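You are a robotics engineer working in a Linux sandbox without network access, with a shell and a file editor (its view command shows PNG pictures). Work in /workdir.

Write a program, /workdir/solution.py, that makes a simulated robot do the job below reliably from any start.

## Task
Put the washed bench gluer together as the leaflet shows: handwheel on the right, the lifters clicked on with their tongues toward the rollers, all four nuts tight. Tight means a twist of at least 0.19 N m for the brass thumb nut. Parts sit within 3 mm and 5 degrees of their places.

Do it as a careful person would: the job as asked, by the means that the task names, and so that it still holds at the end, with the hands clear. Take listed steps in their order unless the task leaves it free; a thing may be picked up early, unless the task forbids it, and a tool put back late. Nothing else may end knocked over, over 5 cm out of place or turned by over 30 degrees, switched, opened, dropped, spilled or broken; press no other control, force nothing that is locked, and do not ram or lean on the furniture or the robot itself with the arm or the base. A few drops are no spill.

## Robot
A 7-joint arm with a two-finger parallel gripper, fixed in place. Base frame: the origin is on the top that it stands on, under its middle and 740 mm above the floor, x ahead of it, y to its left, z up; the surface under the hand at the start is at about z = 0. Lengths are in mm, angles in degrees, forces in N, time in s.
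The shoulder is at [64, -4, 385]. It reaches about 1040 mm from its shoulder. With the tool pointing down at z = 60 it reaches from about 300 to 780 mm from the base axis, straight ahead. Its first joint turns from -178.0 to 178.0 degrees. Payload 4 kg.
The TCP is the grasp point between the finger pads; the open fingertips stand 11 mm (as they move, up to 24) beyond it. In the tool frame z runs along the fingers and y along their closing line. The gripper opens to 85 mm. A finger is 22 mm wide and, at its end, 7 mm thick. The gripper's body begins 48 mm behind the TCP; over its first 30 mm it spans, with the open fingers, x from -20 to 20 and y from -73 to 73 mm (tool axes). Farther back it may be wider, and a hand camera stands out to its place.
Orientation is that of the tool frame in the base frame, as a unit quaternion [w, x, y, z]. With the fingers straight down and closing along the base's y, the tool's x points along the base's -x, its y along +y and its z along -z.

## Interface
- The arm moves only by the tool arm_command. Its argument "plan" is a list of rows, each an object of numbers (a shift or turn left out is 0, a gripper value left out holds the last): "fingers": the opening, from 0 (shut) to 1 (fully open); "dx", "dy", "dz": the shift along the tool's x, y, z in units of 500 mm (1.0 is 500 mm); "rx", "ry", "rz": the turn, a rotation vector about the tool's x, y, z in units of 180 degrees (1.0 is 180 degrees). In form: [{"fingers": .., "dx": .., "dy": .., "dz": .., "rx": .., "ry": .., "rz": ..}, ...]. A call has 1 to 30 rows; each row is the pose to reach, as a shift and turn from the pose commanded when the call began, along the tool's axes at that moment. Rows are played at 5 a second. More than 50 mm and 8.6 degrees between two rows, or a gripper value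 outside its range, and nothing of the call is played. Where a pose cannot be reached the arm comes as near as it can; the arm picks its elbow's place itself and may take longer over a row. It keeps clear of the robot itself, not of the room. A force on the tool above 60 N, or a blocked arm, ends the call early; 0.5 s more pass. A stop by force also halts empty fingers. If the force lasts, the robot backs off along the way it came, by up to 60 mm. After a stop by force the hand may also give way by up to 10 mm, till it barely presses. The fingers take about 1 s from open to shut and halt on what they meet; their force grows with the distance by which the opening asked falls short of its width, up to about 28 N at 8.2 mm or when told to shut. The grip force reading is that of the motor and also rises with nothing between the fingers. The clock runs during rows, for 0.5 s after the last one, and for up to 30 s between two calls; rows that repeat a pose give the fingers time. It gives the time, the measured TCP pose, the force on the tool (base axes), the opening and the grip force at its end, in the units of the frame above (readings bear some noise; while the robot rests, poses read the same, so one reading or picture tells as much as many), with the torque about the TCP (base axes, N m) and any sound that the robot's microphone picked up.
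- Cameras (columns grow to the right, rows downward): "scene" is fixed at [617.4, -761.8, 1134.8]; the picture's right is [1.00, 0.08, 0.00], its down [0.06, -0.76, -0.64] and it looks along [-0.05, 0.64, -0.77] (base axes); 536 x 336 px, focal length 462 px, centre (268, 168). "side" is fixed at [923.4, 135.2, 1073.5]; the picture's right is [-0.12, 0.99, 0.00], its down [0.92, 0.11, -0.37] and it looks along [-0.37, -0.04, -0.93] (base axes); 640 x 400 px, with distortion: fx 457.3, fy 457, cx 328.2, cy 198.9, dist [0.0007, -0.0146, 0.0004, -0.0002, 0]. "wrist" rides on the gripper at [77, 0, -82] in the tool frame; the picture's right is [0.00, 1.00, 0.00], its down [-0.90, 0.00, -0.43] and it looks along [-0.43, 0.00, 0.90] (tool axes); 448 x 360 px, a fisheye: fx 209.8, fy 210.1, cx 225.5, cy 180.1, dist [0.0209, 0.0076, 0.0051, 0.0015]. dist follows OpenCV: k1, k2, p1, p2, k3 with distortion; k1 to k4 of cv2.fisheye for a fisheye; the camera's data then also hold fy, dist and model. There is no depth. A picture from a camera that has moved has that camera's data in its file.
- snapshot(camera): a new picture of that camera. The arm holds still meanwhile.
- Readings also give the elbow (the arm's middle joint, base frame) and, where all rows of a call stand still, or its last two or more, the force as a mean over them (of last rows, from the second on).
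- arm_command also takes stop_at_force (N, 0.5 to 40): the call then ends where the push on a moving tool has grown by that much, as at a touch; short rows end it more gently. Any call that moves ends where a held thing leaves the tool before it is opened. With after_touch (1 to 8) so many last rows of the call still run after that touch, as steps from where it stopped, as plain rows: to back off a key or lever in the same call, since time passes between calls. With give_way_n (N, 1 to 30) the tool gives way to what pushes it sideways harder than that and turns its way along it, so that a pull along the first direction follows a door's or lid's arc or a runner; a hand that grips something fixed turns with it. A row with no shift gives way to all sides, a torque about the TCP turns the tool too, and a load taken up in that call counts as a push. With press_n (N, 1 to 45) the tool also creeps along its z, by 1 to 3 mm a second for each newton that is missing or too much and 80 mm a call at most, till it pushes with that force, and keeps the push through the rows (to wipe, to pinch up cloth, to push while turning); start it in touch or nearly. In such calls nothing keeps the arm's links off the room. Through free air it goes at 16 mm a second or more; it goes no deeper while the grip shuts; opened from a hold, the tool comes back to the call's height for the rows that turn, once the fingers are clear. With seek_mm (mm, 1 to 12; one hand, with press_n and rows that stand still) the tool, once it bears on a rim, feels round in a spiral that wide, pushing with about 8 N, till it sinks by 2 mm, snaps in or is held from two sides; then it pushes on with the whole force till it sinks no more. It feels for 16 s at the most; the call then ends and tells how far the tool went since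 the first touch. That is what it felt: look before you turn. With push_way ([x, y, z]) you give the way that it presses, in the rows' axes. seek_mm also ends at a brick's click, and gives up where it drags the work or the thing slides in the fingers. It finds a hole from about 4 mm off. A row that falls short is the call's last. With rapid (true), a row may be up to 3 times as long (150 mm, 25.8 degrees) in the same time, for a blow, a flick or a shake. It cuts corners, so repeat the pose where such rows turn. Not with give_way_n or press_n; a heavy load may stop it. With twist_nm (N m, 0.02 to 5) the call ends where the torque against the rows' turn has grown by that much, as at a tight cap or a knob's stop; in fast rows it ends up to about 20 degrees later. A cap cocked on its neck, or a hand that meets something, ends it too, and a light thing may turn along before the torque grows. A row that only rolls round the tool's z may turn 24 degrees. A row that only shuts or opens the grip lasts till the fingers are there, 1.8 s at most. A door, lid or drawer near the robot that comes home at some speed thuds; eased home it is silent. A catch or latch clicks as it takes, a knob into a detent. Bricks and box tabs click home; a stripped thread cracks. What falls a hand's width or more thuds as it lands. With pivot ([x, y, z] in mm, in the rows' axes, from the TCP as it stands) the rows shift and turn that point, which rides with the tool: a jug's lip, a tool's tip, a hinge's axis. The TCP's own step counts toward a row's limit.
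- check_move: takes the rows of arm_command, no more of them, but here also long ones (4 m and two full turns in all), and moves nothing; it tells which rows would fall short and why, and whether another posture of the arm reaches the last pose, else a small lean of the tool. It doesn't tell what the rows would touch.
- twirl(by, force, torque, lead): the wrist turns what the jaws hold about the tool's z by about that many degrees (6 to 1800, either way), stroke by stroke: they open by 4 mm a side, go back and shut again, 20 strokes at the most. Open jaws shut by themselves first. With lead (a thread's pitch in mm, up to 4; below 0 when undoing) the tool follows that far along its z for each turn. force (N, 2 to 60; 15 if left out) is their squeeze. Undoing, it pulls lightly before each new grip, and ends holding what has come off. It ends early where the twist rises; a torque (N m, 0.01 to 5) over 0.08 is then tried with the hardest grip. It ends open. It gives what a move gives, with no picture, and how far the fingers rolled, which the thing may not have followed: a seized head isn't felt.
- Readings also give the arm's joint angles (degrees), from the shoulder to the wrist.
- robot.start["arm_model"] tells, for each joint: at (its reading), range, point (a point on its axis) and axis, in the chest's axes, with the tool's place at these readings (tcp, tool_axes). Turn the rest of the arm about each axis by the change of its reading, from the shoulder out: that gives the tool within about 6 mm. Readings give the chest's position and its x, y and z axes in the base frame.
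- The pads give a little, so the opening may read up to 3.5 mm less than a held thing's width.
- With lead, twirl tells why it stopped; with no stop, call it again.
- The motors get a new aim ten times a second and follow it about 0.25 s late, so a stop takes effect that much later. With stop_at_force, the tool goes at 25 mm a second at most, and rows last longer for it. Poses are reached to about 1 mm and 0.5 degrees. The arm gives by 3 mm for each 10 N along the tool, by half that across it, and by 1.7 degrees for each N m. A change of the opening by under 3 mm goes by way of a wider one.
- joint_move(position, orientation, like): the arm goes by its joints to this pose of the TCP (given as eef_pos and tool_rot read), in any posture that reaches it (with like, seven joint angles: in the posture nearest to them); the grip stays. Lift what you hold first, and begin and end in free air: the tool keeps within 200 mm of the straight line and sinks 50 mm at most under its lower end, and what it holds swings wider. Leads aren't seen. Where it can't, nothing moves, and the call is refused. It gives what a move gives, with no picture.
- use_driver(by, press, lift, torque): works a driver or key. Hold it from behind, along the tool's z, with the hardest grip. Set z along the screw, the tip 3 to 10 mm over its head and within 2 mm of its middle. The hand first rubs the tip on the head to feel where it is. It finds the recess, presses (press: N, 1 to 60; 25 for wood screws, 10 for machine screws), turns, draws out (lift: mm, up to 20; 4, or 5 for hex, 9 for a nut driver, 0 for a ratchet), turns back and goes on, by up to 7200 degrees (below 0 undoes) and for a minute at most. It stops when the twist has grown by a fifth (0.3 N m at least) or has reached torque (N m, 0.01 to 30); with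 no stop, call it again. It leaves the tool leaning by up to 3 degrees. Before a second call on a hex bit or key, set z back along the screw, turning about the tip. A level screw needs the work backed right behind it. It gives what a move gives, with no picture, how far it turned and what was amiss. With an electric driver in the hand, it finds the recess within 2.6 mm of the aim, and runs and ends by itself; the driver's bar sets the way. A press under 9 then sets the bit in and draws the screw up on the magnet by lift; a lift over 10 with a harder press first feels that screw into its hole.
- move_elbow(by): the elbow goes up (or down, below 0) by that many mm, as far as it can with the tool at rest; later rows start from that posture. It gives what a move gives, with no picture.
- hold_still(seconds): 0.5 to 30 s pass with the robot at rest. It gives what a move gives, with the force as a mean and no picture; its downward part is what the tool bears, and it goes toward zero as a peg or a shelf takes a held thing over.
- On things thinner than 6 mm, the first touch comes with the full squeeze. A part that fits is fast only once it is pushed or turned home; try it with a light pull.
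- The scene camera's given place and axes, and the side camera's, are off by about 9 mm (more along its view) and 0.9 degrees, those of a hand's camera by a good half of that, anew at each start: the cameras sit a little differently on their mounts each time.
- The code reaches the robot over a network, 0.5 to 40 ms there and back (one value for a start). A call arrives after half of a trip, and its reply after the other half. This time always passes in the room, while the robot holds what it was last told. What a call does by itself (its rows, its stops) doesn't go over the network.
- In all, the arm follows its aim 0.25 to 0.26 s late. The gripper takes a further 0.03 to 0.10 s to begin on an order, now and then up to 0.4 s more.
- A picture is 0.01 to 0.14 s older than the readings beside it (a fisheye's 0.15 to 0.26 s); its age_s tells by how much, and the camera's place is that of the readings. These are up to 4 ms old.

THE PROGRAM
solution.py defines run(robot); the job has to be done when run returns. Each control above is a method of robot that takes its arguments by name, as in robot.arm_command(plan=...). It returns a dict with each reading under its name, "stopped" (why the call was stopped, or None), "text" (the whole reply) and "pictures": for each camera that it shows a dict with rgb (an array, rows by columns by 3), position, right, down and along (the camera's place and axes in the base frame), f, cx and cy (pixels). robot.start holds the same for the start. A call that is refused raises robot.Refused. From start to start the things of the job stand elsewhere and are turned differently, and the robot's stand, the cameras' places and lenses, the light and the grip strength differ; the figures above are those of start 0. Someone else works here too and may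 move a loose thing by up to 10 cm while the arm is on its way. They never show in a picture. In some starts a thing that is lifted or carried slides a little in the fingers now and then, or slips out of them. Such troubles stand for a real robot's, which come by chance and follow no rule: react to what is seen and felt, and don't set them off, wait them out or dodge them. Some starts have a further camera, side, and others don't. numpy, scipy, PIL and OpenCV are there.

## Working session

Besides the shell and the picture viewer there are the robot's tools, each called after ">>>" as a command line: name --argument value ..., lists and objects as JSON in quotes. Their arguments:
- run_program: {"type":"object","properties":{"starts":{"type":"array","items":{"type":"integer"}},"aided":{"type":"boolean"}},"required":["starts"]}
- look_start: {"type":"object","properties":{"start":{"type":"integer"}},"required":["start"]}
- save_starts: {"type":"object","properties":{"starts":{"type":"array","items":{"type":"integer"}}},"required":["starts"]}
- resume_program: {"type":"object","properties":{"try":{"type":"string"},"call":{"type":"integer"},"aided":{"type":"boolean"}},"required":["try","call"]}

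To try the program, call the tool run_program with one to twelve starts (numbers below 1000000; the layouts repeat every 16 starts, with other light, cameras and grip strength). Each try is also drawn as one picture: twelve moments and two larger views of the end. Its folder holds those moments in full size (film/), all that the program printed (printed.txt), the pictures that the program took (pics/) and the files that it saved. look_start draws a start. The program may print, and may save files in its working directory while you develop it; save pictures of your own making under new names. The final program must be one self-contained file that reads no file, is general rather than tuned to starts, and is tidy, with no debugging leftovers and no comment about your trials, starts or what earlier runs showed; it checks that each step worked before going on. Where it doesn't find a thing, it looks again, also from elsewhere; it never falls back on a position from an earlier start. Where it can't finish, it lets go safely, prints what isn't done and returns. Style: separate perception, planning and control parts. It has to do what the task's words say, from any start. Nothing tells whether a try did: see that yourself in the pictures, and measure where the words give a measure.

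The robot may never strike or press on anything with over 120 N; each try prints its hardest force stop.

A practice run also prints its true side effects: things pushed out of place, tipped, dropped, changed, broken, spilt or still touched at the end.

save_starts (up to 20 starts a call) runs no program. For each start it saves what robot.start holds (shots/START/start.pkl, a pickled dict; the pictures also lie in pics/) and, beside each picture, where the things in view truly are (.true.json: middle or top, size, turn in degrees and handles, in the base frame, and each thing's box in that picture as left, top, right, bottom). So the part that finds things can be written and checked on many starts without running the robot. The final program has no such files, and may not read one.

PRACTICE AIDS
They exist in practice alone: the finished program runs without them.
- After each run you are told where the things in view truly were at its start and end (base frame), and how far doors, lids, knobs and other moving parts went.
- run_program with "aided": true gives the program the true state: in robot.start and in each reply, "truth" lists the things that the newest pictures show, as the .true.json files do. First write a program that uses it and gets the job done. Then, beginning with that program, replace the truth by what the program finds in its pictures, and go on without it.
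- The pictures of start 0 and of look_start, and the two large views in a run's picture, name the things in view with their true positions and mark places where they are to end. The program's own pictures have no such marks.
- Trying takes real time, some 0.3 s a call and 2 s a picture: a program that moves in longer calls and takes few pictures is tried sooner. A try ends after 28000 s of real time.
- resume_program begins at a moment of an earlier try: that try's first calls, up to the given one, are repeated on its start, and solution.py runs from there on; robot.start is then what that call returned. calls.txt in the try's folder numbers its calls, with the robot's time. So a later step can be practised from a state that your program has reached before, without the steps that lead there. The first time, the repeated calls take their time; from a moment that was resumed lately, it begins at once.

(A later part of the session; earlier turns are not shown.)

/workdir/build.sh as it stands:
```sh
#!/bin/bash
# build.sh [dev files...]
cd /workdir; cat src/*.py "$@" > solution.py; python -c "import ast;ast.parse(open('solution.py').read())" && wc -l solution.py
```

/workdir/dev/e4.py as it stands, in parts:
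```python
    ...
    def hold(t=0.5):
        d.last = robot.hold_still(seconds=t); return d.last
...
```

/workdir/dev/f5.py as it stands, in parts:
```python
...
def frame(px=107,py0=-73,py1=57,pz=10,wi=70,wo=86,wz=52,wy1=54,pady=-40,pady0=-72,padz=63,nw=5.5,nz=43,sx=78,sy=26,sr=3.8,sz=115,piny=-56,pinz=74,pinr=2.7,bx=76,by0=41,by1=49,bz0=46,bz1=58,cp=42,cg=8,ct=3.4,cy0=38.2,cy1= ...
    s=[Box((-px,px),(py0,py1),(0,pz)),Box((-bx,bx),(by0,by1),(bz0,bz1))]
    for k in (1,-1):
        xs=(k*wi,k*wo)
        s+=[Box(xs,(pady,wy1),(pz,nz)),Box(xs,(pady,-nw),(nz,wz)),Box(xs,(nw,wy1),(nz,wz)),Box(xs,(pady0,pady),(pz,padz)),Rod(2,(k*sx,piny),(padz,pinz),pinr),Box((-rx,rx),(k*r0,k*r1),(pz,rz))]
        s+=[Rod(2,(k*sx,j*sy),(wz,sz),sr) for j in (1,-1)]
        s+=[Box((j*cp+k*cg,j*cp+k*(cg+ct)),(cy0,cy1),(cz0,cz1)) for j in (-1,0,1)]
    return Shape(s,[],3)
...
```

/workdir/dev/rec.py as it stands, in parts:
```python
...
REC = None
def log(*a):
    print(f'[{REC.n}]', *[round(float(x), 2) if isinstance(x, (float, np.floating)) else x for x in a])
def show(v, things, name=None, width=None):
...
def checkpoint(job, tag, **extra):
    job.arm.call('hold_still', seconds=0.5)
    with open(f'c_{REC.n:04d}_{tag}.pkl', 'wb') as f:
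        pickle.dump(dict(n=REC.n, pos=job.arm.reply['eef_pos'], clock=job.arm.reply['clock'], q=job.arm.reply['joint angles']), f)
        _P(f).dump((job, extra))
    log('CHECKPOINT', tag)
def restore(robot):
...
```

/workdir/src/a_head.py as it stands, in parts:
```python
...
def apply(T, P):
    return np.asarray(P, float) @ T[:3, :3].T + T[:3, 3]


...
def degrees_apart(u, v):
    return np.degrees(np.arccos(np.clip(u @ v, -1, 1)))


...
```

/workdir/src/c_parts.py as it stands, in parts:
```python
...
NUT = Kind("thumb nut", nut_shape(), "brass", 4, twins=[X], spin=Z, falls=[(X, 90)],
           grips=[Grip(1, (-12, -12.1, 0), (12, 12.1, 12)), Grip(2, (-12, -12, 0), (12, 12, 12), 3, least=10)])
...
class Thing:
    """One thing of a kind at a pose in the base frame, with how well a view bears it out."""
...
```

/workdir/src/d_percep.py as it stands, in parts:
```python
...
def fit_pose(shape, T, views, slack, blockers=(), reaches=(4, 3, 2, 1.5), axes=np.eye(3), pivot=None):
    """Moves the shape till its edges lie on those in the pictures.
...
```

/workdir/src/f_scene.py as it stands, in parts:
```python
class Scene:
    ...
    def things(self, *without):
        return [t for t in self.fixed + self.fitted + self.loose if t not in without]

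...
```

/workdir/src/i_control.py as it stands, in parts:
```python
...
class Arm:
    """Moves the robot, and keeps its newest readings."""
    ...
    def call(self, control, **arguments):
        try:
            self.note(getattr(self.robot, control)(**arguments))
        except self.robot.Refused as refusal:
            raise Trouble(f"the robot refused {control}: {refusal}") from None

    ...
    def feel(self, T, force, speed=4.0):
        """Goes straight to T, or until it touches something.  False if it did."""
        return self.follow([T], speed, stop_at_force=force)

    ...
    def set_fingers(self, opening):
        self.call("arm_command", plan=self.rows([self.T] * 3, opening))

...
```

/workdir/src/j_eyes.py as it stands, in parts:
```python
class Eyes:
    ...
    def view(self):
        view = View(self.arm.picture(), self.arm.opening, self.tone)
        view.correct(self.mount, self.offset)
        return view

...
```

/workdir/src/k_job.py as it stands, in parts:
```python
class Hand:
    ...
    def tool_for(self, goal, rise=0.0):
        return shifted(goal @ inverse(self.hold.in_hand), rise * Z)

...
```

```bash
cd /workdir; cat src/j_eyes.py src/k_job.py dev/rec.py dev/e6.py dev/core.py dev/m.py
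```

```text
class Eyes:
    """Takes the hand camera to where it is needed, and keeps the scene up to date."""

    SURVEY = (((-200, 50), (-170, -130), (170, -130), (200, 50)), ((380, 50), (370, -110), (-370, -110), (-380, 50)),
              ((-550, 50), (-540, -110), (540, -110), (550, 50)), ((680, -30), (0, -250), (-680, -30), (0, 150)))

    def __init__(self, arm, scene):
        self.arm, self.scene = arm, scene
        self.mount, self.offset, self.tone = np.eye(4), np.zeros(3), None

    def view(self):
        view = View(self.arm.picture(), self.arm.opening, self.tone)
        view.correct(self.mount, self.offset)
        return view

    def look(self, target, span, level=0.0, wish=None):
        """A view of target from about span away, or None.  The hand keeps above level."""
        space = Space(self.arm.reach, self.scene.things(), level)
        for T in itertools.islice(space.viewpoints(target, span, self.arm.T, wish), 3):
            with contextlib.suppress(Trouble):
                self.arm.travel(T, space, Arm.FULL_OPENING)
                return self.view()
        return None

    def find_station(self):
        """Finds the frame and the leaflet behind it, from high above."""
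        start = [View(p, self.arm.opening if name == "wrist" else None) for name, p in self.arm.robot.start["pictures"].items()]
        around = [turn_about(Z, bearing) @ (480, 0, 0) for bearing in (0, 40, 80, -40, -80)]
        for place in [T[:3, 3] for T in guess_frames(start, (300, 0), 800)[:2]] + around:
            view = self.look(place, 450, 270.0)
            frame = view and find_frame(view, place)
            if frame:
                break
        else:
            raise Trouble("the gluer's frame is nowhere to be seen")
        self.tone, self.scene.frame = bench_tone_around(view, frame), frame
        self.scene.fixed.append(frame)
        views = [view]
        for x in (0, -250, 250):
            views += filter(None, [self.look(apply(frame.T, (x, 270, 120)), 380, 270.0)])
            leaflet = find_leaflet(views, frame)
            if leaflet and leaflet.score > 0.3:
                break
        if leaflet:
            self.scene.fixed.append(leaflet)
        return self.calibrate(views, leaflet)

    def calibrate(self, views, leaflet):
        """Measures the frame's pose and the camera's mounting from several sides.  Returns all views taken."""
        frame, offsets = self.scene.frame, []
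        sightings = [Thing(FRAME, frame.T, view=frame.view)]
        side = 1 if self.arm.reach.coordinates(self.arm.T)[5] > 0 else -1
        for lean, roll in ((0, 125), (0, 50), (-25, 50), (-25, -50), (0, -50), (0, -125)):
            view = self.look(apply(frame.T, 30 * Z), 240, 0.0, (lean, side * roll))
            if view:
                views.append(view)
                offsets.append(self.arm.T[:3, 3] - apply(view.given, inverse(CAMERA_MOUNT)[:3, 3]))
                self.offset = np.median(offsets, 0)
                sighting = sight_frame(view, frame.T)
                if sighting.score > 0.55:
                    sightings.append(sighting)
                self.mount, frame.T = solve_mount(sightings, self.offset)
        if len(sightings) < 4:
            raise Trouble("the frame cannot be measured")
        for view in views:
            view.bench = self.tone
            view.__dict__.pop("paints", None)
            view.correct(self.mount, self.offset)
        if leaflet:
            leaflet.T = max(leaflet, find_leaflet(views[:3], frame) or leaflet, key=lambda t: t.score).T
        return views

    def survey(self, views, kinds, fallen=False):
        """Looks over the bench in widening rings till all things of these kinds are known."""
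        frame = self.scene.frame
        for number, ring in enumerate(self.SURVEY):
            if any(self.scene.missing(kind) > 0 for kind in kinds):
                views += filter(None, [self.look(apply(frame.T, (x, y, 0)), 270) for x, y in ring])
                self.scene.discover(views, frame.T @ pose(-30 * Y), (400 + 150 * number, 330), fallen)
        return views

    def inspect(self, point):
        """Looks closely at a place, for things in any way of lying."""
        view = self.look(point, 190)
        if view:
            self.scene.review(view)
            self.scene.discover([view], flat_pose(*point[:2]), (170, 170), fallen=True)

    def locate(self, kind):
        """The loose things of a kind; if none is known, it looks at the doubtful places and then everywhere."""
        def known():
            return [t for t in self.scene.loose if t.kind is kind]
        for attempt in range(2):
            hints = sorted((t for t in self.scene.hints if t.kind is kind), key=lambda t: -t.score)
            while hints and not known():
                place = hints[0].middle
                self.inspect(place)
                hints = [t for t in hints if np.linalg.norm(t.middle - place) > 60]
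            if known():
                return known()
            self.scene.hints = [t for t in self.scene.hints if t.kind is not kind]
            if not attempt:
                self.survey([], [kind], fallen=True)
        raise Trouble(f"no {kind.name} is to be seen")


class Hand:
    """Takes things, carries them and puts them down, and knows what it holds."""

    def __init__(self, arm, eyes, planner):
        self.arm, self.eyes, self.planner, self.scene = arm, eyes, planner, eyes.scene
        self.hold = None

    @property
    def held_pose(self):
        return self.arm.T @ self.hold.in_hand

    def tool_for(self, goal, rise=0.0):
        return shifted(goal @ inverse(self.hold.in_hand), rise * Z)

    def height_over(self, goal):
        middle = self.hold.thing.kind.middle
        return (apply(self.held_pose, middle) - apply(goal, middle))[2]

    def grips(self, grip):
        return max(grip.width - 3.5, 1.0) < self.arm.opening < grip.width + 3.0

    def approach(self, thing, plan):
        """Hovers over a thing and plans anew till a close look bears the plan out.  Returns plan's hold and goal."""
        choice = plan(thing)
        for _ in range(4):
            if choice is None:
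                return None, None
            hold, before = choice[0], thing.T
            self.arm.travel(hold.backed(hold.HOVER), self.planner.space(), Arm.FULL_OPENING)
            view = self.eyes.view()
            self.scene.review(view)
            self.scene.discover([view], flat_pose(*thing.middle[:2]), (150, 150), thing not in self.scene.loose)
            if thing not in self.scene.loose:
                raise Trouble(f"the {thing.kind.name} is no longer where it was")
            log("hover", thing.kind.name, thing.middle, "moved", distance(before, thing.T), angle_between(before, thing.T), "score", thing.score)
            if (distance(before, thing.T) < 5 and angle_between(before, thing.T) < 5
                    and self.planner.can_take(hold, self.planner.space(thing), 1.0)):
                return choice
            choice = plan(thing)
        raise Trouble(f"the {thing.kind.name} cannot be made out")

    def take(self, hold):
        arm, thing = self.arm, hold.thing
        arm.follow([hold.backed(hold.HOVER - 10)], 6.0, hold.opening)
        if arm.feel(hold.backed(12), 6.0, 5.0):
            arm.feel(hold.tool, 4.0, 3.0)
        if abs((inverse(hold.tool) @ arm.T)[2, 3]) < 2.5:
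            arm.settle(hold.tool, 1.0, 2)
            hold.shut_at(arm.T)
            arm.set_fingers(0)
            log("grip", arm.opening, hold.grip.width, "off", apply(inverse(arm.T), hold.tool[:3, 3]), "force", arm.force)
            if self.grips(hold.grip):
                self.scene.loose.remove(thing)
                self.hold = hold
                arm.follow([shifted(arm.T, 45 * Z)], 8.0)
                return self.check()
            arm.set_fingers(hold.opening)
        arm.follow([hold.backed(hold.HOVER)], 12.0)
        self.eyes.inspect(thing.middle)
        raise Trouble(f"the fingers missed the {thing.kind.name}")

    def check(self):
        """Makes sure that the thing is still held, and measures how it sits in the fingers."""
        hold = self.hold
        view = self.eyes.view()
        found = fit_held(hold.thing.kind, hold.in_hand, hold.pads, view, self.scene.things())
        show(view, [Thing(hold.thing.kind, view.tool @ hold.in_hand), found])
        log("held", found.score, "w", self.arm.opening, "force", self.arm.force)
        if not self.grips(hold.grip) or found.score < 0.3:
            raise Trouble(f"the {hold.thing.kind.name} is not in the fingers as it was taken")
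        hold.in_hand = inverse(view.tool) @ found.T
        return view

    def carry(self, goal, rise):
        self.arm.travel(self.tool_for(goal, rise), self.planner.space(), self.hold.grip.width, self.hold.load, 30.0)
        return self.check()

    def let_go(self):
        """Opens the fingers a little and draws the hand up."""
        hold, self.hold = self.hold, None
        self.arm.set_fingers(hold.grip.width + Planner.RELEASE_PLAY)
        self.arm.feel(shifted(self.arm.T, 30 * Z), 8.0, 5.0)
        self.arm.follow([shifted(self.arm.T, 30 * Z)], 15.0)

    def put_down(self, goal):
        """Sets the thing down on the bench, by touch."""
        self.arm.travel(self.tool_for(goal, 40), self.planner.space(), self.hold.grip.width, self.hold.load, 30.0)
        if self.arm.feel(self.tool_for(goal, 10), 3.0, 4.0):
            self.arm.feel(self.tool_for(goal, -6), 2.5, 1.5)
        log("put down at", self.height_over(goal), self.arm.force)
        self.scene.loose.append(Thing(self.hold.thing.kind, goal))
        self.let_go()

    def empty(self):
        """After trouble: sets down what is held, or looks for it where it was lost."""
        if self.hold is None:
            return
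        self.arm.call("hold_still", seconds=0.5)
        thing, place = self.hold.thing, self.held_pose[:3, 3] * (1, 1, 0)
        self.arm.feel(shifted(self.arm.T, max(140 - self.held_pose[2, 3], 10) * Z), 15.0, 5.0)
        if self.arm.opening > 1.0:
            thing.T = self.held_pose
            choice = self.planner.to_bench(thing, [self.hold])
            if choice is None:
                raise Trouble(f"there is no room to put the {thing.kind.name} down")
            self.put_down(choice[1])
            place = choice[1][:3, 3]
        self.hold = None
        self.eyes.inspect(place)


class Job:
    """Fits the parts one by one, and checks each."""

    def __init__(self, robot):
        self.arm, self.scene = Arm(robot), Scene()
        self.eyes, self.planner = Eyes(self.arm, self.scene), Planner(self.arm.reach, self.scene)
        self.hand = Hand(self.arm, self.eyes, self.planner)

    def get_to_know_bench(self):
        self.scene.map_bare_bench(self.eyes.survey(self.eyes.find_station(), PARTS))

    def fetch(self, seat):
        """Gets a part for this seat into the hand, held so that it can be fitted.  Returns its goal pose."""
        for _ in range(6):
            things = self.eyes.locate(seat.kind)
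            thing = min(things, key=lambda t: (self.planner.in_the_way(t) is not None, distance(t.T, self.scene.frame.T)))
            cover = self.planner.in_the_way(thing)
            if not cover:
                hold, goal = self.hand.approach(thing, lambda t: self.planner.to_seat(t, seat))
                if hold:
                    self.hand.take(hold)
                    return goal
            hold, goal = self.hand.approach(cover or thing, self.planner.to_bench)
            if not hold:
                raise Trouble(f"the fingers cannot get at the {(cover or thing).kind.name}")
            self.hand.take(hold)
            self.hand.put_down(goal)
        raise Trouble(f"the {seat.kind.name} cannot be held as it needs to be")


# ---- dev recorder
import pickle, time, os, sys, traceback, io, glob
np.set_printoptions(suppress=True, precision=2, linewidth=170)
REC = None
def log(*a):
    print(f'[{REC.n}]', *[round(float(x), 2) if isinstance(x, (float, np.floating)) else x for x in a])
def show(v, things, name=None, width=None):
    centre = things[0].middle; width = width or max(90, 2.3 * things[0].shape.radius); size = 400
    c = v.project(np.array([centre], float))[0]; k = size / (width * v.focus[0] / np.linalg.norm(v.eye - centre))
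    M = np.array([[k, 0, size / 2 - k * c[0]], [0, k, size / 2 - k * c[1]]]); im = cv2.warpAffine(v.rgb, M, (size, size), flags=cv2.INTER_CUBIC).clip(0, 255).astype(np.uint8)
    for n, t in enumerate(things):
        P, _, w = visible_edges(t.shape, t.T, v, ())
        for u in v.project(apply(t.T, P)) * k + M[:, 2]: cv2.circle(im, tuple((u * 8).round().astype(int)), 5, [(255, 0, 0), (0, 255, 0), (0, 120, 255)][n % 3], -1, cv2.LINE_AA, 3)
    cv2.putText(im, f'{REC.n} {name or ""}', (4, 16), 0, 0.5, (255, 255, 0), 1)
    cv2.imwrite(f'o_{REC.n:04d}{name or ""}.png', im[..., ::-1])
class Rec:
    def __init__(s, robot, verbose=False):
        global REC; REC = s
        s._r = robot; s.start = robot.start; s.Refused = robot.Refused; s.n = 0; s.last = robot.start; s.verbose = verbose; s._hard = []
    def __getattr__(s, name):
        f = getattr(s._r, name)
        def g(**kw):
            try: r = f(**kw)
            except s.Refused as e: print('   REFUSED', name, str(e)[:300]); raise
            s.n += 1
            if name == 'snapshot':
                pickle.dump(dict(pic=r['pictures'][kw['camera']], truth=r.get('truth'), last={k: v for k, v in s.last.items() if k not in ('pictures', 'truth')}), open(f's_{s.n:04d}.pkl', 'wb'))
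            elif name == 'check_move':
                if r.get('would fall short'): print(f'   [{s.n}] check:', r['text'][:300].replace('\n', ' '))
            else:
                s.last = r
                extra = [l for l in r['text'].split('\n') if not l.startswith(('clock', 'eef_pos', 'tool_rot', 'force', 'wrist_torque', 'gripper_width', 'grip_force', 'joint angles', 'elbow', 'chest', 'joints allow', 'truth', 'mean force'))]
                hard = [l for l in extra if l.startswith(('hardest', 'stops so'))]
                if hard == getattr(s, '_hard', None): extra = [l for l in extra if l not in hard]
                s._hard = hard
                if s.verbose or r['stopped'] or extra:
                    print(f"   [{s.n}] {name[:8]} {len(kw.get('plan', []))} { {k: v for k, v in kw.items() if k != 'plan'} } t={r['clock']} p={r['eef_pos']} f={r['force']} m={r['wrist_torque']} w={r['gripper_width']} q7={round(r['joint angles'][6])}", ' | '.join(extra).replace('the force on the tool changed by as much as was asked; the commanded pose now lies on the row\'s line, as far al', 'TOUCH')[:300])
            return r
        return g
_OBJ = {k: v for k, v in globals().items() if isinstance(v, Kind)}
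_OBJ.update({k + '.shape': v.shape for k, v in list(_OBJ.items())})
_OBJ.update({f'{k}.grip{i}': g for k, v in list(_OBJ.items()) if isinstance(v, Kind) for i, g in enumerate(v.grips)})
_OBJ.update({c.__name__: c for c in list(globals().values()) if isinstance(c, type) and c.__module__ == Thing.__module__})
_OBJ.update({f'seat{i}': s for i, s in enumerate(SEATS)})
_IDS = {id(v): k for k, v in _OBJ.items()}
class _P(pickle.Pickler):
    def persistent_id(s, o):
        if isinstance(o, (View, Rec)): return 'none'
        return _IDS.get(id(o))
class _U(pickle.Unpickler):
    def persistent_load(s, k): return _OBJ.get(k)
def checkpoint(job, tag, **extra):
    job.arm.call('hold_still', seconds=0.5)
    with open(f'c_{REC.n:04d}_{tag}.pkl', 'wb') as f:
        pickle.dump(dict(n=REC.n, pos=job.arm.reply['eef_pos'], clock=job.arm.reply['clock'], q=job.arm.reply['joint angles']), f)
        _P(f).dump((job, extra))
    log('CHECKPOINT', tag)
def restore(robot):
    best = None
    for p in sorted(glob.glob('/workdir/runs/*/c_*.pkl')):
        h = pickle.load(open(p, 'rb'))
        d = np.linalg.norm(np.subtract(h['pos'], robot.start['eef_pos'])) + np.abs(np.subtract(h['q'], robot.start['joint angles'])).sum() + abs(h['clock'] - robot.start['clock'])
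        if best is None or d <= best[0]: best = d, p
    with open(best[1], 'rb') as f:
        h = pickle.load(f); job, extra = _U(f).load()
    robot.n = h['n']; job.arm.robot = robot; job.arm.note(robot.start); log('RESTORED', best)
    return job, extra
def dev(main):
    def run(robot):
        out = sys.stdout; sys.stdout = open('log.txt', 'w', buffering=1); t0 = time.time(); r = Rec(robot); end = 'ok'
        try: end = main(r) or end
        except Exception as e: traceback.print_exc(file=sys.stdout); end = repr(e)
        sys.stdout = out; print(end, 'real', round(time.time() - t0), 'calls', r.n)
    return run

def over(job, seat, goal):
    arm, hand = job.arm, job.hand
    view = hand.carry(goal, seat.entry + 25)
    F = job.scene.frame; held = Thing(seat.kind, view.tool @ hand.hold.in_hand)
    T = fit_pose(FRAME.shape, F.T, [view], (2, 2, 0, 0, 0, 1), job.scene.fitted + [held], (2.5, 2, 1.5, 1.5), pivot=seat.place[:3, 3])
    log('frame refit', apply(inverse(F.T), apply(T, seat.place[:3, 3])) - seat.place[:3, 3], yaw_of(inverse(F.T) @ T))
    arm.feel(hand.tool_for(goal, seat.entry + 4), 5.0, 5.0)
    arm.settle(hand.tool_for(goal, seat.entry + 4), 0.5, 2)
    checkpoint(job, f'over{SEATS.index(seat)}', seat=seat, goal=goal)

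def where(job, goal, tag):
    F = job.scene.frame.T; m = job.hand.hold.thing.kind.middle
    log(tag, (apply(job.hand.held_pose, m) - apply(goal, m)) @ F[:3, :3], 'ang', angle_between(job.hand.held_pose, goal), 'F', job.arm.force @ F[:3, :3])

def insert(job, seat, goal):
    arm, hand = job.arm, job.hand
    REC.verbose = True
    where(job, goal, 'start')
    ok = arm.feel(hand.tool_for(goal, -3), 5.0, 2.0)
    where(job, goal, 'down')
    if hand.height_over(goal) > 2:
        arm.press(15.0, 3.0)
        where(job, goal, 'seek')
    REC.verbose = False
    if hand.height_over(goal) > 2: return False
    if seat.kind is LIFTER:
        REC.verbose = True
        arm.feel(shifted(arm.T, 4 * Z), 3.0, 0.5); where(job, goal, 'pull')
        REC.verbose = False
    hand.let_go()
    arm.set_fingers(85)
    view = job.eyes.view()
    T = fit_pose(seat.kind.shape, goal, [view], (3, 3, 3, 3, 3, 3), job.scene.things(), (4, 3, 2, 1.5, 1.5))
    log('verify', apply(inverse(goal), apply(T, seat.kind.middle)) - seat.kind.middle, angle_between(T, goal), judge(seat.kind, T, [view], job.scene.things()), judge(seat.kind, goal, [view], job.scene.things()))
    show(view, [Thing(seat.kind, goal), Thing(seat.kind, T)])
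    job.scene.fitted.append(Thing(seat.kind, goal))
    return True

@dev
def run(robot):
    extra = {}
    if robot.start['clock'] < 1:
        job = Job(robot)
        job.get_to_know_bench()
        log('frame', job.scene.frame.T[:3, 3], yaw_of(job.scene.frame.T), 'mount', job.eyes.mount[:3, 3], job.eyes.offset)
        log([(t.kind.name.split()[-1], round(float(t.score), 2)) for t in job.scene.fixed[2:] + job.scene.loose])
        checkpoint(job, 'survey')
    else:
        job, extra = restore(robot)
        if not hasattr(job, 'hand'): job.hand = Hand(job.arm, job.eyes, job.planner)
    for seat in SEATS[len(job.scene.fitted):UPTO]:
        goal = extra.pop('goal', None)
        for attempt in range(3):
            try:
                if goal is None:
                    goal = job.fetch(seat); over(job, seat, goal)
                break
            except Trouble as e:
                log('TROUBLE', e); job.hand.empty(); goal = None
        if seat.kind is NUT: return 'at nut'
        if not insert(job, seat, goal): return 'blocked'
        checkpoint(job, f'done{SEATS.index(seat)}')
UPTO = 12
import glob, pickle, json, time, sys, os
os.environ['OMP_NUM_THREADS']='1'; os.environ['OPENBLAS_NUM_THREADS']='1'
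for _f in sorted(glob.glob('/workdir/src/*.py')): exec(compile(open(_f).read(),_f,'exec'))
np.set_printoptions(suppress=True,precision=2,linewidth=170)
from vw import save, grid
def draw(view,things,scale=1.0,color=(255,40,0),im=None):
    if im is None: im=cv2.resize(view.rgb.astype(np.uint8),None,fx=scale,fy=scale,interpolation=cv2.INTER_CUBIC)
    for t in things:
        P,_,w=visible_edges(t.shape,t.T,view,())
        for u in (view.project(apply(t.T,P))+.5)*scale-.5: cv2.circle(im,tuple((u*8).round().astype(int)),4,color,-1,cv2.LINE_AA,3)
    return im
def truths(s):
    seen={}
    for f in glob.glob(f'/workdir/shots/{s}/pics/*.true.json'):
        for t in json.load(open(f))['things']: seen[(t['name'],tuple(t['centre']))]=t
    return list(seen.values())
def load(run):
    d=pickle.load(open(f'/workdir/runs/{run}/shots.pkl','rb'))
    V=[]
    for s in d['shots']:
        v=View(s['pic'],s['last']['gripper_width'] if s['cam']=='wrist' else None); v.tag=s['tag']; v.shot=s; V.append(v)
    return d,V
RUNS={s:f'010_start{s}' for s in (0,1,2,3,4,5,7)}; RUNS.update({s:f'011_start{s}' for s in (6,9,11,12,13,14,15)})
def calibrated(run):
    d,V=load(run); cache=f'/workdir/runs/{run}/cal.pkl'
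    if os.path.exists(cache): T,mount,offset,tone=pickle.load(open(cache,'rb'))
    else:
        start=[View(p,85 if c=='wrist' else None) for c,p in d['start']['pictures'].items()]
        F=find_frame(V[0],guess_frames(start,(300,0),800)[0][:3,3]); tone=bench_tone_around(V[0],F)
        offset=np.median([np.array(v.shot['last']['eef_pos'])-v.tool[:3,3] for v in V],0)
        S=[F]; mount,T=solve_mount(S,offset)
        for v in V[2:]+V[1:2]:
            v.correct(mount,offset,5)
            if evidence(FRAME.shape,T,[v])[2]<.6: continue
            f=sight_frame(v,T)
            if f.score>.6: S.append(f); mount,T=solve_mount(S,offset)
            else: print('weak',v.tag,f.score)
        pickle.dump((T,mount,offset,tone),open(cache,'wb'))
    for v in V: v.bench=tone; v.correct(mount,offset)
    return d,V,Thing(FRAME,T),mount,offset
def all_truth(d):
    seen={}
    for tr in [d['start'].get('truth')]+[s['truth'] for s in d['shots']]:
        for t in tr or []: seen[(t['name'],tuple(np.round(np.array(t['centre'])/8)))]=t
    out=[]
    for t in seen.values():
        if not any(o['name']==t['name'] and np.linalg.norm(np.subtract(o['centre'],t['centre']))<6 for o in out): out.append(t)
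    return out
KINDS={'glue trough':TROUGH,'brass glue roller':GLUE_ROLLER,'rubber feed roller':FEED_ROLLER,'blue bearing block':BLOCK,'black top strap':STRAP,'feed table':TABLE,'brass thumb nut':NUT,'white sheet lifter':LIFTER,'roller rest':ROLLER_REST,'feed table rest':TABLE_REST,'leaflet':LEAFLET}
def true_thing(t):
    k=KINDS[t['name']]; yaw=t['yaw']+(90 if k.spin is X else 0)
    return Thing(k,flat_pose(*t['centre'],yaw)@pose(-k.middle*(k is not GLUE_ROLLER)))
def zoom(v,things,centre,width,size=300):
    c=v.project(np.array([centre],float))[0]; k=size/(width*v.focus[0]/np.linalg.norm(v.eye-centre))
    M=np.array([[k,0,size/2-k*c[0]],[0,k,size/2-k*c[1]]]); im=cv2.warpAffine(v.rgb,M,(size,size),flags=cv2.INTER_CUBIC).clip(0,255).astype(np.uint8)
    for n,t in enumerate(things):
        P,_,w=visible_edges(t.shape,t.T,v,())
        for u in v.project(apply(t.T,P))*k+M[:,2]: cv2.circle(im,tuple((u*8).round().astype(int)),5,[(255,0,0),(0,255,0),(0,120,255)][n%3],-1,cv2.LINE_AA,3)
    return im
def _rec():
    if 'restore' not in globals(): exec(compile(open('/workdir/dev/rec.py').read(),'rec','exec'),globals())
def ckpt(path):
    _rec(); f=open(sorted(glob.glob('/workdir/runs/'+path))[-1],'rb'); pickle.load(f); return _U(f).load()
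def shot(run,n,job=None):
    job=job or ckpt(run+'/c_*survey.pkl')[0]
    s=pickle.load(open(f'/workdir/runs/{run}/s_{n:04d}.pkl','rb')); v=View(s['pic'],s['last']['gripper_width'],job.eyes.tone); v.correct(job.eyes.mount,job.eyes.offset); v.shot=s; return v
import sys,glob,cv2,numpy as np
fs=[f for a in sys.argv[2:] for f in sorted(glob.glob('/workdir/runs/'+a))]
c=int(sys.argv[1]); ims=[cv2.imread(f) for f in fs]; h,w=ims[0].shape[:2]; k=min(1,1400/c/w); ims=[cv2.resize(i,(int(w*k),int(h*k)),interpolation=cv2.INTER_AREA) for i in ims]
while len(ims)%c: ims.append(ims[0]*0)
cv2.imwrite('/workdir/v/a.png',np.vstack([np.hstack(ims[i:i+c]) for i in range(0,len(ims),c)]))
```

View /workdir/start0/pics/000_side.png

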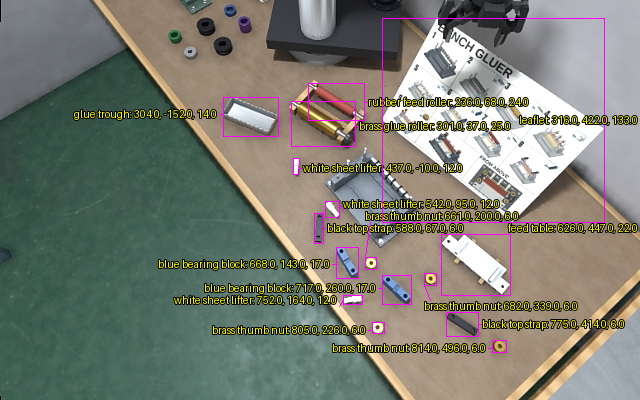

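```bash
cd /workdir; ls runs/016_start1 | head -80; tail -30 runs/016_start1/log.txt | cut -c1-330
```

```text
c_0168_over2.pkl
c_0178_done2.pkl
c_0199_over3.pkl
c_0208_done3.pkl
c_0228_over4.pkl
c_0237_done4.pkl
c_0279_over5.pkl
c_0287_done5.pkl
c_0306_over6.pkl
c_0315_done6.pkl
c_0353_over7.pkl
c_0362_done7.pkl
c_0380_over8.pkl
c_0388_done8.pkl
c_0409_over9.pkl
c_0417_done9.pkl
c_0459_over10.pkl
c_0467_done10.pkl
c_0488_over11.pkl
calls.txt
film
film.png
log.txt
o_0161.png
o_0165.png
o_0177.png
o_0191.png
o_0195.png
o_0207.png
o_0220.png
o_0225.png
o_0236.png
o_0250.png
o_0270.png
o_0275.png
o_0286.png
o_0298.png
o_0302.png
o_0314.png
o_0328.png
o_0347.png
o_0351.png
o_0361.png
o_0374.png
o_0378.png
o_0387.png
o_0401.png
o_0405.png
o_0416.png
o_0429.png
o_0449.png
o_0455.png
o_0466.png
o_0479.png
o_0485.png
pics
printed.txt
s_0138.pkl
s_0148.pkl
s_0152.pkl
s_0161.pkl
s_0165.pkl
s_0177.pkl
s_0182.pkl
s_0191.pkl
s_0195.pkl
s_0207.pkl
s_0212.pkl
s_0220.pkl
s_0225.pkl
s_0236.pkl
s_0243.pkl
s_0250.pkl
s_0257.pkl
s_0261.pkl
s_0270.pkl
s_0275.pkl
s_0286.pkl
s_0291.pkl
s_0298.pkl
[429]    fit 0.85 0.91 [-0.6 -0.   0. ] [-0.  0. -0.]
[429]    fit 0.91 0.93 [-0.92 -0.    0.42] [-0.   0.1 -0. ]
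[429] held 0.91 w 16.2 force [ 1.  -0.4 -0.1]
   [433] arm_comm 11 {'stop_at_force': 2.5} t=626.2 p=[3.7, 475.7, 28.2] f=[-1.0, 1.1, 0.3] m=[-0.03, -0.03, -0.01] w=16.2 q7=-10 stopped in row 10: TOUCHong as the tool got
[433] put down at 0.0 [-1.   1.1  0.3]
[441] hover top strap [  3.7  473.23   5.83] moved 0.93 0.53 score 0.68
[446] grip 69.9 69.8 off [-0.08 -0.57  0.1 ] force [ 0.4  0.5 -1.3]
[449]    fit 0.81 0.87 [-0.1  0.   0. ] [ 0. -0. -0.]
[449]    fit 0.87 0.94 [-2.64  0.    2.73] [ 0.   -3.51 -0.  ]
[449] held 0.87 w 69.9 force [-0.2 -0.3 -1. ]
[455]    fit 0.81 0.91 [-0.23 -0.    0.  ] [ 0. -0. -0.]
[455]    fit 0.91 0.89 [-2.27 -0.    2.37] [ 0.   -3.12 -0.  ]
[455] held 0.91 w 69.9 force [-0.2 -0.4 -0.5]
[455] frame refit [-0.07 -0.42 -0.  ] 0.02
[459] CHECKPOINT over10
[459] start [ 0.33 -0.1  33.37] ang 0.33 F [ 0.   0.3 -1. ]
   [460] arm_comm 19 {'stop_at_force': 5.0} t=667.5 p=[287.7, 309.1, 106.7] f=[0.5, 0.4, 0.4] m=[-0.02, 0.02, 0.0] w=69.9 q7=-36 stopped in row 19: TOUCHong as the tool got
[460] down [-0.51  0.14  0.26] ang 0.47 F [-0.5 -0.4  0.4]
[466] verify [-0.09  0.13 -0.94] 1.37 0.72 0.67
[467] CHECKPOINT done10
[471] hover thumb nut [341.1  428.9    5.94] moved 1.16 0.0 score 0.91
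[476] grip 24.6 24.2 off [0.37 0.01 0.09] force [-0.7 -0.4  1.9]
[479]    fit 0.71 0.73 [ 0.15 -0.    0.  ] [-0. -0. -0.]
[479]    fit 0.73 0.75 [-1.04 -0.    1.63] [-0.   -3.81 -0.  ]
[479] held 0.73 w 24.6 force [-0.2  0.8  0. ]
[485]    fit 0.7 0.76 [-0.58 -0.    0.  ] [-0.  0. -0.]
[485]    fit 0.76 0.8 [-1.65 -0.    1.64] [ 0.    1.18 -0.  ]
[485] held 0.76 w 24.6 force [-0.6  0.7 -1.4]
[485] frame refit [0.25 0.39 0.  ] -0.03
[488] CHECKPOINT over11
```

```bash
cd /workdir; cat > dev/e7.py <<'EOF'

def where(job, goal, tag):
    F = job.scene.frame.T; m = job.hand.hold.thing.kind.middle
    log(tag, (apply(job.hand.held_pose, m) - apply(goal, m)) @ F[:3, :3], 'ang', degrees_apart(job.arm.T[:3,2], -Z), 'F', job.arm.force @ F[:3, :3])

@dev
def run(robot):
    job, extra = restore(robot)
    arm, hand = job.arm, job.hand; goal = extra['goal']
    REC.verbose = True
    where(job, goal, 'start')
    arm.feel(hand.tool_for(goal, 5), 3.0, 1.0); where(job, goal, 'touch')
    arm.call('hold_still', seconds=0.5); where(job, goal, 'still')
    checkpoint(job, 'nuttouch', goal=goal)
    for by in (120, 360, 720):
        arm.call('twirl', by=by, lead=1.25, torque=0.25); where(job, goal, 'twirl'); print(arm.reply['text']); print({k: v for k, v in arm.reply.items() if k not in ('text', 'pictures')})
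        v = job.eyes.view()
        T = fit_pose(NUT.shape, hand.held_pose, [v], (1, 1, 6, 0, 0, 0), job.scene.things())
        log('seen', (T[:3, 3] - goal[:3, 3])); show(v, [Thing(NUT, hand.held_pose), Thing(NUT, T)])
EOF
./build.sh dev/rec.py dev/e7.py
```

```text
1695 solution.py
```

>>> resume_program --try "016_start1" --call 488

```text
start 1: the program ran to its end; ended at 820 s after 12 calls; force stops 0; side effects: none; picture: runs/017_start1/film.png
truly, at the start (base frame, mm): glue trough middle [676.0, 454.0, 14.0], turned -89.0 degrees; brass glue roller middle [609.0, 296.0, 25.0], turned 63.0 degrees; rubber feed roller middle [581.0, 229.0, 24.0], turned 63.0 degrees; blue bearing block middle [510.0, 414.0, 17.0], turned 113.0 degrees; black top strap middle [170.0, 335.0, 6.0], turned 44.0 degrees; blue bearing block middle [-72.0, 358.0, 17.0], turned 25.0 degrees; black top strap middle [0.0, 330.0, 6.0], turned -26.0 degrees; feed table middle [309.0, 221.0, 15.0], turned -168.0 degrees; brass thumb nut middle [341.0, 429.0, 6.0], turned 90.0 degrees; brass thumb nut middle [194.0, 439.0, 6.0], turned 1.0 degrees; brass thumb nut middle [97.0, 427.0, 6.0], turned 109.0 degrees; brass thumb nut middle [59.0, 365.0, 6.0], turned 121.0 degrees; white sheet lifter middle [402.0, 430.0, 12.0], turned 59.0 degrees; white sheet lifter middle [453.0, 475.0, 12.0], turned -80.0 degrees; white sheet lifter middle [270.0, 473.0, 12.0], turned 171.0 degrees; feed table rest middle [110.0, 225.0, 6.0], turned -180.0 degrees
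truly, at the end (base frame, mm): glue trough middle [365.0, 310.0, 24.0], turned -180.0 degrees; brass glue roller middle [359.0, 310.0, 48.0], turned 90.0 degrees; rubber feed roller middle [365.0, 310.0, 81.0], turned 90.0 degrees; blue bearing block middle [443.0, 310.0, 69.0], turned -180.0 degrees; black top strap middle [444.0, 310.0, 92.0], turned 0.0 degrees; blue bearing block middle [287.0, 309.0, 69.0], turned 1.0 degrees; black top strap middle [288.0, 309.0, 92.0], turned -180.0 degrees; feed table middle [365.0, 355.0, 73.0], turned -180.0 degrees; brass thumb nut middle [443.0, 284.0, 107.0], turned -176.0 degrees; brass thumb nut middle [194.0, 439.0, 6.0], turned 1.0 degrees; brass thumb nut middle [97.0, 427.0, 6.0], turned 109.0 degrees; brass thumb nut middle [59.0, 365.0, 6.0], turned 121.0 degrees; white sheet lifter middle [407.0, 276.0, 60.0], turned -180.0 degrees; white sheet lifter middle [323.0, 276.0, 61.0], turned -180.0 degrees; white sheet lifter middle [365.0, 275.0, 61.0], turned 180.0 degrees; roller rest middle [597.0, 261.0, 14.0], turned 153.0 degrees
ok real 124 calls 500
```

```bash
cd /workdir; cat runs/017_start1/log.txt | cut -c1-700; python dev/m.py 3 '017_start1/o_*'
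```

```text
[488] RESTORED (np.float64(0.14142135623730145), '/workdir/runs/016_start1/c_0488_over11.pkl')
[488] start [ 0.1   0.15 21.23] ang 0.11 F [ 0.1  0.5 -0.7]
   [489] arm_comm 17 {'stop_at_force': 3.0} t=709.2 p=[442.9, 284.6, 134.0] f=[0.6, -0.2, -0.4] m=[0.02, -0.01, -0.02] w=25.0 q7=-114 stopped in row 16: TOUCHong as the tool got
[489] touch [ 0.13 -0.22  7.63] ang 0.16 F [-0.6  0.2 -0.4]
   [490] hold_sti 0 {'seconds': 0.5} t=710.2 p=[442.9, 284.6, 134.0] f=[0.7, -0.1, 0.2] m=[0.0, 0.02, -0.01] w=25.0 q7=-114 
[490] still [ 0.13 -0.22  7.63] ang 0.16 F [-0.7  0.1  0.2]
   [491] hold_sti 0 {'seconds': 0.5} t=711.3 p=[442.9, 284.6, 134.0] f=[0.0, 0.8, 0.3] m=[0.07, 0.01, -0.04] w=25.0 q7=-114 
[491] CHECKPOINT nuttouch
   [492] twirl 0 {'by': 120, 'lead': 1.25, 'torque': 0.25} t=725.7 p=[443.0, 284.0, 133.6] f=[-0.8, -0.4, 0.1] m=[-0.02, 0.02, 0.01] w=37.8 q7=-156 fingers rolled: 120.0 | strokes: 2
[492] twirl [0.02 0.37 7.23] ang 0.11 F [0.8  0.39 0.1 ]
clock: 725.7
eef_pos: [443.0, 284.0, 133.6]
tool_rot: [-0.001, -0.261, 0.965, 0.0]
force: [-0.8, -0.4, 0.1]
mean force: [-0.07, -0.13, -0.1]
wrist_torque: [-0.02, 0.02, 0.01]
gripper_width: 37.8
grip_force: 0.2
joint angles: [57.2, 46.3, 32.9, 100.6, -34.7, 43.8, -156.3]
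elbow: [229.6, 254.6, 672.3]
chest position: [0.1, 0.3, 384.8]
chest axes: [[1.0, 0.0, 0.0], [0.0, 1.0, 0.0], [0.0, 0.0, 1.0]]
fingers rolled: 120.0
strokes: 2
{'stopped': None, 'clock': 725.7, 'eef_pos': [443.0, 284.0, 133.6], 'tool_rot': [-0.001, -0.261, 0.965, 0.0], 'force': [-0.8, -0.4, 0.1], 'mean force': [-0.07, -0.13, -0.1], 'wrist_torque': [-0.02, 0.02, 0.01], 'gripper_width': 37.8, 'grip_force': 0.2, 'joint angles': [57.2, 46.3, 32.9, 100.6, -34.7, 43.8, -156.3], 'elbow': [229.6, 254.6, 672.3], 'chest position': [0.1, 0.3, 384.8], 'chest axes': [[1.0, 0.0, 0.0], [0.0, 1.0, 0.0], [0.0, 0.0, 1.0]], 'fingers rolled': 120.0, 'strokes': 2}
   [493] hold_sti 0 {'seconds': 0.6} t=726.9 p=[443.0, 284.0, 133.6] f=[0.0, -0.2, 0.2] m=[0.0, -0.01, 0.03] w=37.8 q7=-156 
[494] seen [ 0.04 -0.19  6.35]
   [495] twirl 0 {'by': 360, 'lead': 1.25, 'torque': 0.25} t=758.8 p=[443.2, 284.0, 132.6] f=[0.7, -1.0, -0.3] m=[0.0, -0.01, 0.01] w=37.8 q7=-151 fingers rolled: 360.0 | strokes: 3
[495] twirl [-0.18  0.19  6.23] ang 0.46 F [-0.69  1.   -0.3 ]
clock: 758.8
eef_pos: [443.2, 284.0, 132.6]
tool_rot: [0.0, -0.261, 0.965, 0.004]
force: [0.7, -1.0, -0.3]
mean force: [-0.09, 0.07, 0.07]
wrist_torque: [0.0, -0.01, 0.01]
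gripper_width: 37.8
grip_force: 0.1
joint angles: [60.4, 47.9, 38.7, 101.1, -40.8, 45.9, -150.9]
elbow: [220.8, 268.0, 662.2]
chest position: [0.1, 0.3, 384.8]
chest axes: [[1.0, 0.0, 0.0], [0.0, 1.0, 0.0], [0.0, 0.0, 1.0]]
fingers rolled: 360.0
strokes: 3
{'stopped': None, 'clock': 758.8, 'eef_pos': [443.2, 284.0, 132.6], 'tool_rot': [0.0, -0.261, 0.965, 0.004], 'force': [0.7, -1.0, -0.3], 'mean force': [-0.09, 0.07, 0.07], 'wrist_torque': [0.0, -0.01, 0.01], 'gripper_width': 37.8, 'grip_force': 0.1, 'joint angles': [60.4, 47.9, 38.7, 101.1, -40.8, 45.9, -150.9], 'elbow': [220.8, 268.0, 662.2], 'chest position': [0.1, 0.3, 384.8], 'chest axes': [[1.0, 0.0, 0.0], [0.0, 1.0, 0.0], [0.0, 0.0, 1.0]], 'fingers rolled': 360.0, 'strokes': 3}
   [496] hold_sti 0 {'seconds': 0.6} t=759.9 p=[443.2, 284.0, 132.6] f=[0.7, 0.3, -0.2] m=[-0.01, -0.02, 0.03] w=37.8 q7=-151 
[497] seen [ 0.13 -0.11  4.88]
   [498] twirl 0 {'by': 720, 'lead': 1.25, 'torque': 0.25} t=818.5 p=[442.7, 283.9, 130.2] f=[-0.5, -0.1, -0.2] m=[-0.01, -0.01, 0.01] w=37.8 q7=-149 fingers rolled: 720.0 | strokes: 5
[498] twirl [0.05 0.26 3.83] ang 0.77 F [ 0.5  0.1 -0.2]
clock: 818.5
eef_pos: [442.7, 283.9, 130.2]
tool_rot: [0.006, -0.258, 0.966, 0.003]
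force: [-0.5, -0.1, -0.2]
mean force: [-0.09, 0.07, -0.04]
wrist_torque: [-0.01, -0.01, 0.01]
gripper_width: 37.8
grip_force: 0.0
joint angles: [62.0, 48.6, 41.0, 101.9, -43.6, 45.8, -149.0]
elbow: [217.2, 279.0, 659.8]
chest position: [0.1, 0.3, 384.8]
chest axes: [[1.0, 0.0, 0.0], [0.0, 1.0, 0.0], [0.0, 0.0, 1.0]]
fingers rolled: 720.0
strokes: 5
{'stopped': None, 'clock': 818.5, 'eef_pos': [442.7, 283.9, 130.2], 'tool_rot': [0.006, -0.258, 0.966, 0.003], 'force': [-0.5, -0.1, -0.2], 'mean force': [-0.09, 0.07, -0.04], 'wrist_torque': [-0.01, -0.01, 0.01], 'gripper_width': 37.8, 'grip_force': 0.0, 'joint angles': [62.0, 48.6, 41.0, 101.9, -43.6, 45.8, -149.0], 'elbow': [217.2, 279.0, 659.8], 'chest position': [0.1, 0.3, 384.8], 'chest axes': [[1.0, 0.0, 0.0], [0.0, 1.0, 0.0], [0.0, 0.0, 1.0]], 'fingers rolled': 720.0, 'strokes': 5}
   [499] hold_sti 0 {'seconds': 0.6} t=819.6 p=[442.7, 283.9, 130.2] f=[0.3, -0.2, 0.4] m=[-0.01, 0.05, 0.01] w=37.8 q7=-149 
[500] seen [ 0.18 -0.09  2.61]
```

View /workdir/v/a.png

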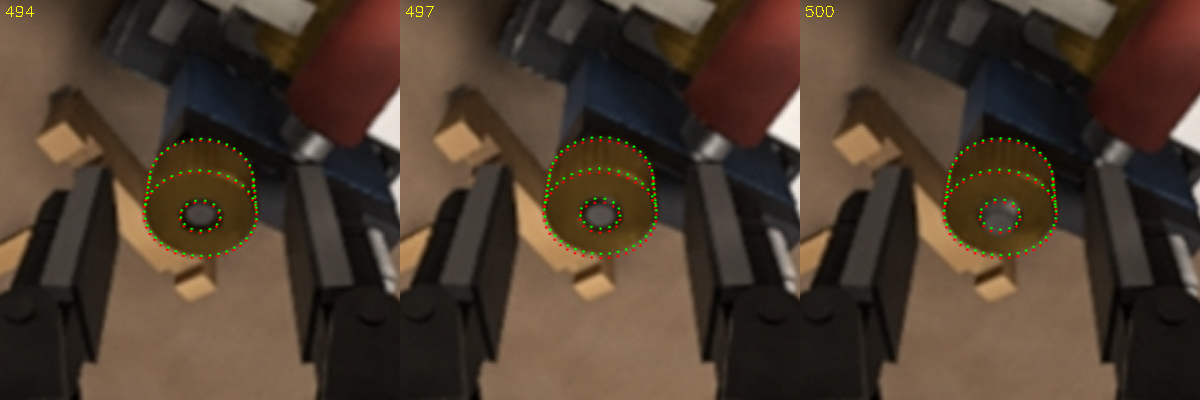

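```bash
cd /workdir; cat > dev/e7.py <<'EOF'

@dev
def run(robot):
    REC.verbose = True
    for by in (1800, 60):
        r = robot.twirl(by=by, lead=1.25, torque=0.27); print({k: v for k, v in r.items() if k not in ('text', 'pictures')})
EOF
./build.sh dev/rec.py dev/e7.py
```

```text
1682 solution.py
```

>>> resume_program --try "017_start1" --call 500

```text
start 1: the program ran to its end; ended at 905 s after 2 calls; force stops 0; side effects: none; picture: runs/018_start1/film.png
truly, at the start (base frame, mm): glue trough middle [676.0, 454.0, 14.0], turned -89.0 degrees; brass glue roller middle [609.0, 296.0, 25.0], turned 63.0 degrees; rubber feed roller middle [581.0, 229.0, 24.0], turned 63.0 degrees; blue bearing block middle [510.0, 414.0, 17.0], turned 113.0 degrees; black top strap middle [170.0, 335.0, 6.0], turned 44.0 degrees; blue bearing block middle [-72.0, 358.0, 17.0], turned 25.0 degrees; black top strap middle [0.0, 330.0, 6.0], turned -26.0 degrees; feed table middle [309.0, 221.0, 15.0], turned -168.0 degrees; brass thumb nut middle [341.0, 429.0, 6.0], turned 90.0 degrees; brass thumb nut middle [194.0, 439.0, 6.0], turned 1.0 degrees; brass thumb nut middle [97.0, 427.0, 6.0], turned 109.0 degrees; brass thumb nut middle [59.0, 365.0, 6.0], turned 121.0 degrees; white sheet lifter middle [402.0, 430.0, 12.0], turned 59.0 degrees; white sheet lifter middle [453.0, 475.0, 12.0], turned -80.0 degrees; white sheet lifter middle [270.0, 473.0, 12.0], turned 171.0 degrees; feed table rest middle [110.0, 225.0, 6.0], turned -180.0 degrees
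truly, at the end (base frame, mm): glue trough middle [365.0, 310.0, 24.0], turned -180.0 degrees; brass glue roller middle [359.0, 310.0, 48.0], turned 90.0 degrees; rubber feed roller middle [365.0, 310.0, 81.0], turned 90.0 degrees; blue bearing block middle [443.0, 310.0, 69.0], turned -180.0 degrees; black top strap middle [444.0, 310.0, 92.0], turned 0.0 degrees; blue bearing block middle [287.0, 309.0, 69.0], turned 1.0 degrees; black top strap middle [288.0, 309.0, 92.0], turned -180.0 degrees; feed table middle [365.0, 355.0, 73.0], turned -180.0 degrees; brass thumb nut middle [443.0, 284.0, 104.0], turned -64.0 degrees; brass thumb nut middle [194.0, 439.0, 6.0], turned 1.0 degrees; brass thumb nut middle [97.0, 427.0, 6.0], turned 109.0 degrees; brass thumb nut middle [59.0, 365.0, 6.0], turned 121.0 degrees; white sheet lifter middle [407.0, 276.0, 60.0], turned -180.0 degrees; white sheet lifter middle [323.0, 276.0, 61.0], turned -180.0 degrees; white sheet lifter middle [365.0, 275.0, 61.0], turned 180.0 degrees; roller rest middle [597.0, 261.0, 14.0], turned 153.0 degrees
ok real 102 calls 2
```

```bash
cd /workdir; cat runs/018_start1/log.txt | cut -c1-900
```

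```text
   [1] twirl 0 {'by': 1800, 'lead': 1.25, 'torque': 0.27} t=891.8 p=[442.6, 284.0, 127.8] f=[0.3, -0.5, -0.6] m=[0.05, 0.02, -0.01] w=37.6 q7=-165 fingers rolled: 920.0 | strokes: 6
{'stopped': None, 'clock': 891.8, 'eef_pos': [442.6, 284.0, 127.8], 'tool_rot': [0.011, -0.089, 0.996, 0.0], 'force': [0.3, -0.5, -0.6], 'mean force': [-0.04, -0.03, 0.1], 'wrist_torque': [0.05, 0.02, -0.01], 'gripper_width': 37.6, 'grip_force': 0.0, 'joint angles': [65.8, 50.8, 46.7, 102.5, -48.7, 47.7, -165.1], 'elbow': [201.9, 296.7, 646.4], 'chest position': [0.1, 0.3, 384.8], 'chest axes': [[1.0, 0.0, 0.0], [0.0, 1.0, 0.0], [0.0, 0.0, 1.0]], 'fingers rolled': 920.0, 'strokes': 6}
   [2] twirl 0 {'by': 60, 'lead': 1.25, 'torque': 0.27} t=905.2 p=[442.3, 283.8, 128.3] f=[0.1, 0.1, -0.4] m=[0.0, -0.02, 0.01] w=37.1 q7=-164 fingers rolled: 60.0 | strokes: 1
{'stopped': None, 'clock': 905.2, 'eef_pos': [442.3, 283.8, 128.3], 'tool_rot': [0.011, -0.098, 0.995, -0.001], 'force': [0.1, 0.1, -0.4], 'mean force': [0.31, -0.05, -0.23], 'wrist_torque': [0.0, -0.02, 0.01], 'gripper_width': 37.1, 'grip_force': 0.0, 'joint angles': [65.7, 50.6, 46.4, 102.6, -48.4, 47.5, -164.3], 'elbow': [202.1, 297.8, 645.6], 'chest position': [0.1, 0.3, 384.8], 'chest axes': [[1.0, 0.0, 0.0], [0.0, 1.0, 0.0], [0.0, 0.0, 1.0]], 'fingers rolled': 60.0, 'strokes': 1}
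```

```bash
cd /workdir; tail -4 runs/018_start1/calls.txt | cut -c1-600; cat runs/018_start1/printed.txt | tail; cat > dev/e7.py <<'EOF'

@dev
def run(robot):
    REC.verbose = True
    arm = Arm(robot)
    arm.set_fingers(0)
    for i in range(8):
        r = robot.arm_command(plan=[{'rz': 1.5/180}, {'rz': 3/180}, {'rz': 3/180}, {'rz': 3/180}]); print(r['wrist_torque'], r['grip_force'], r['joint angles'][6])
    print(r['text'])
    r = robot.twirl(by=200, lead=1.25, torque=0.21); print(r['text'])
EOF
./build.sh dev/rec.py dev/e7.py
```

```text
499 819.6 s hold_still
500 819.6 s snapshot
501 891.8 s twirl
502 905.2 s twirl
ok real 102 calls 2
1686 solution.py
```

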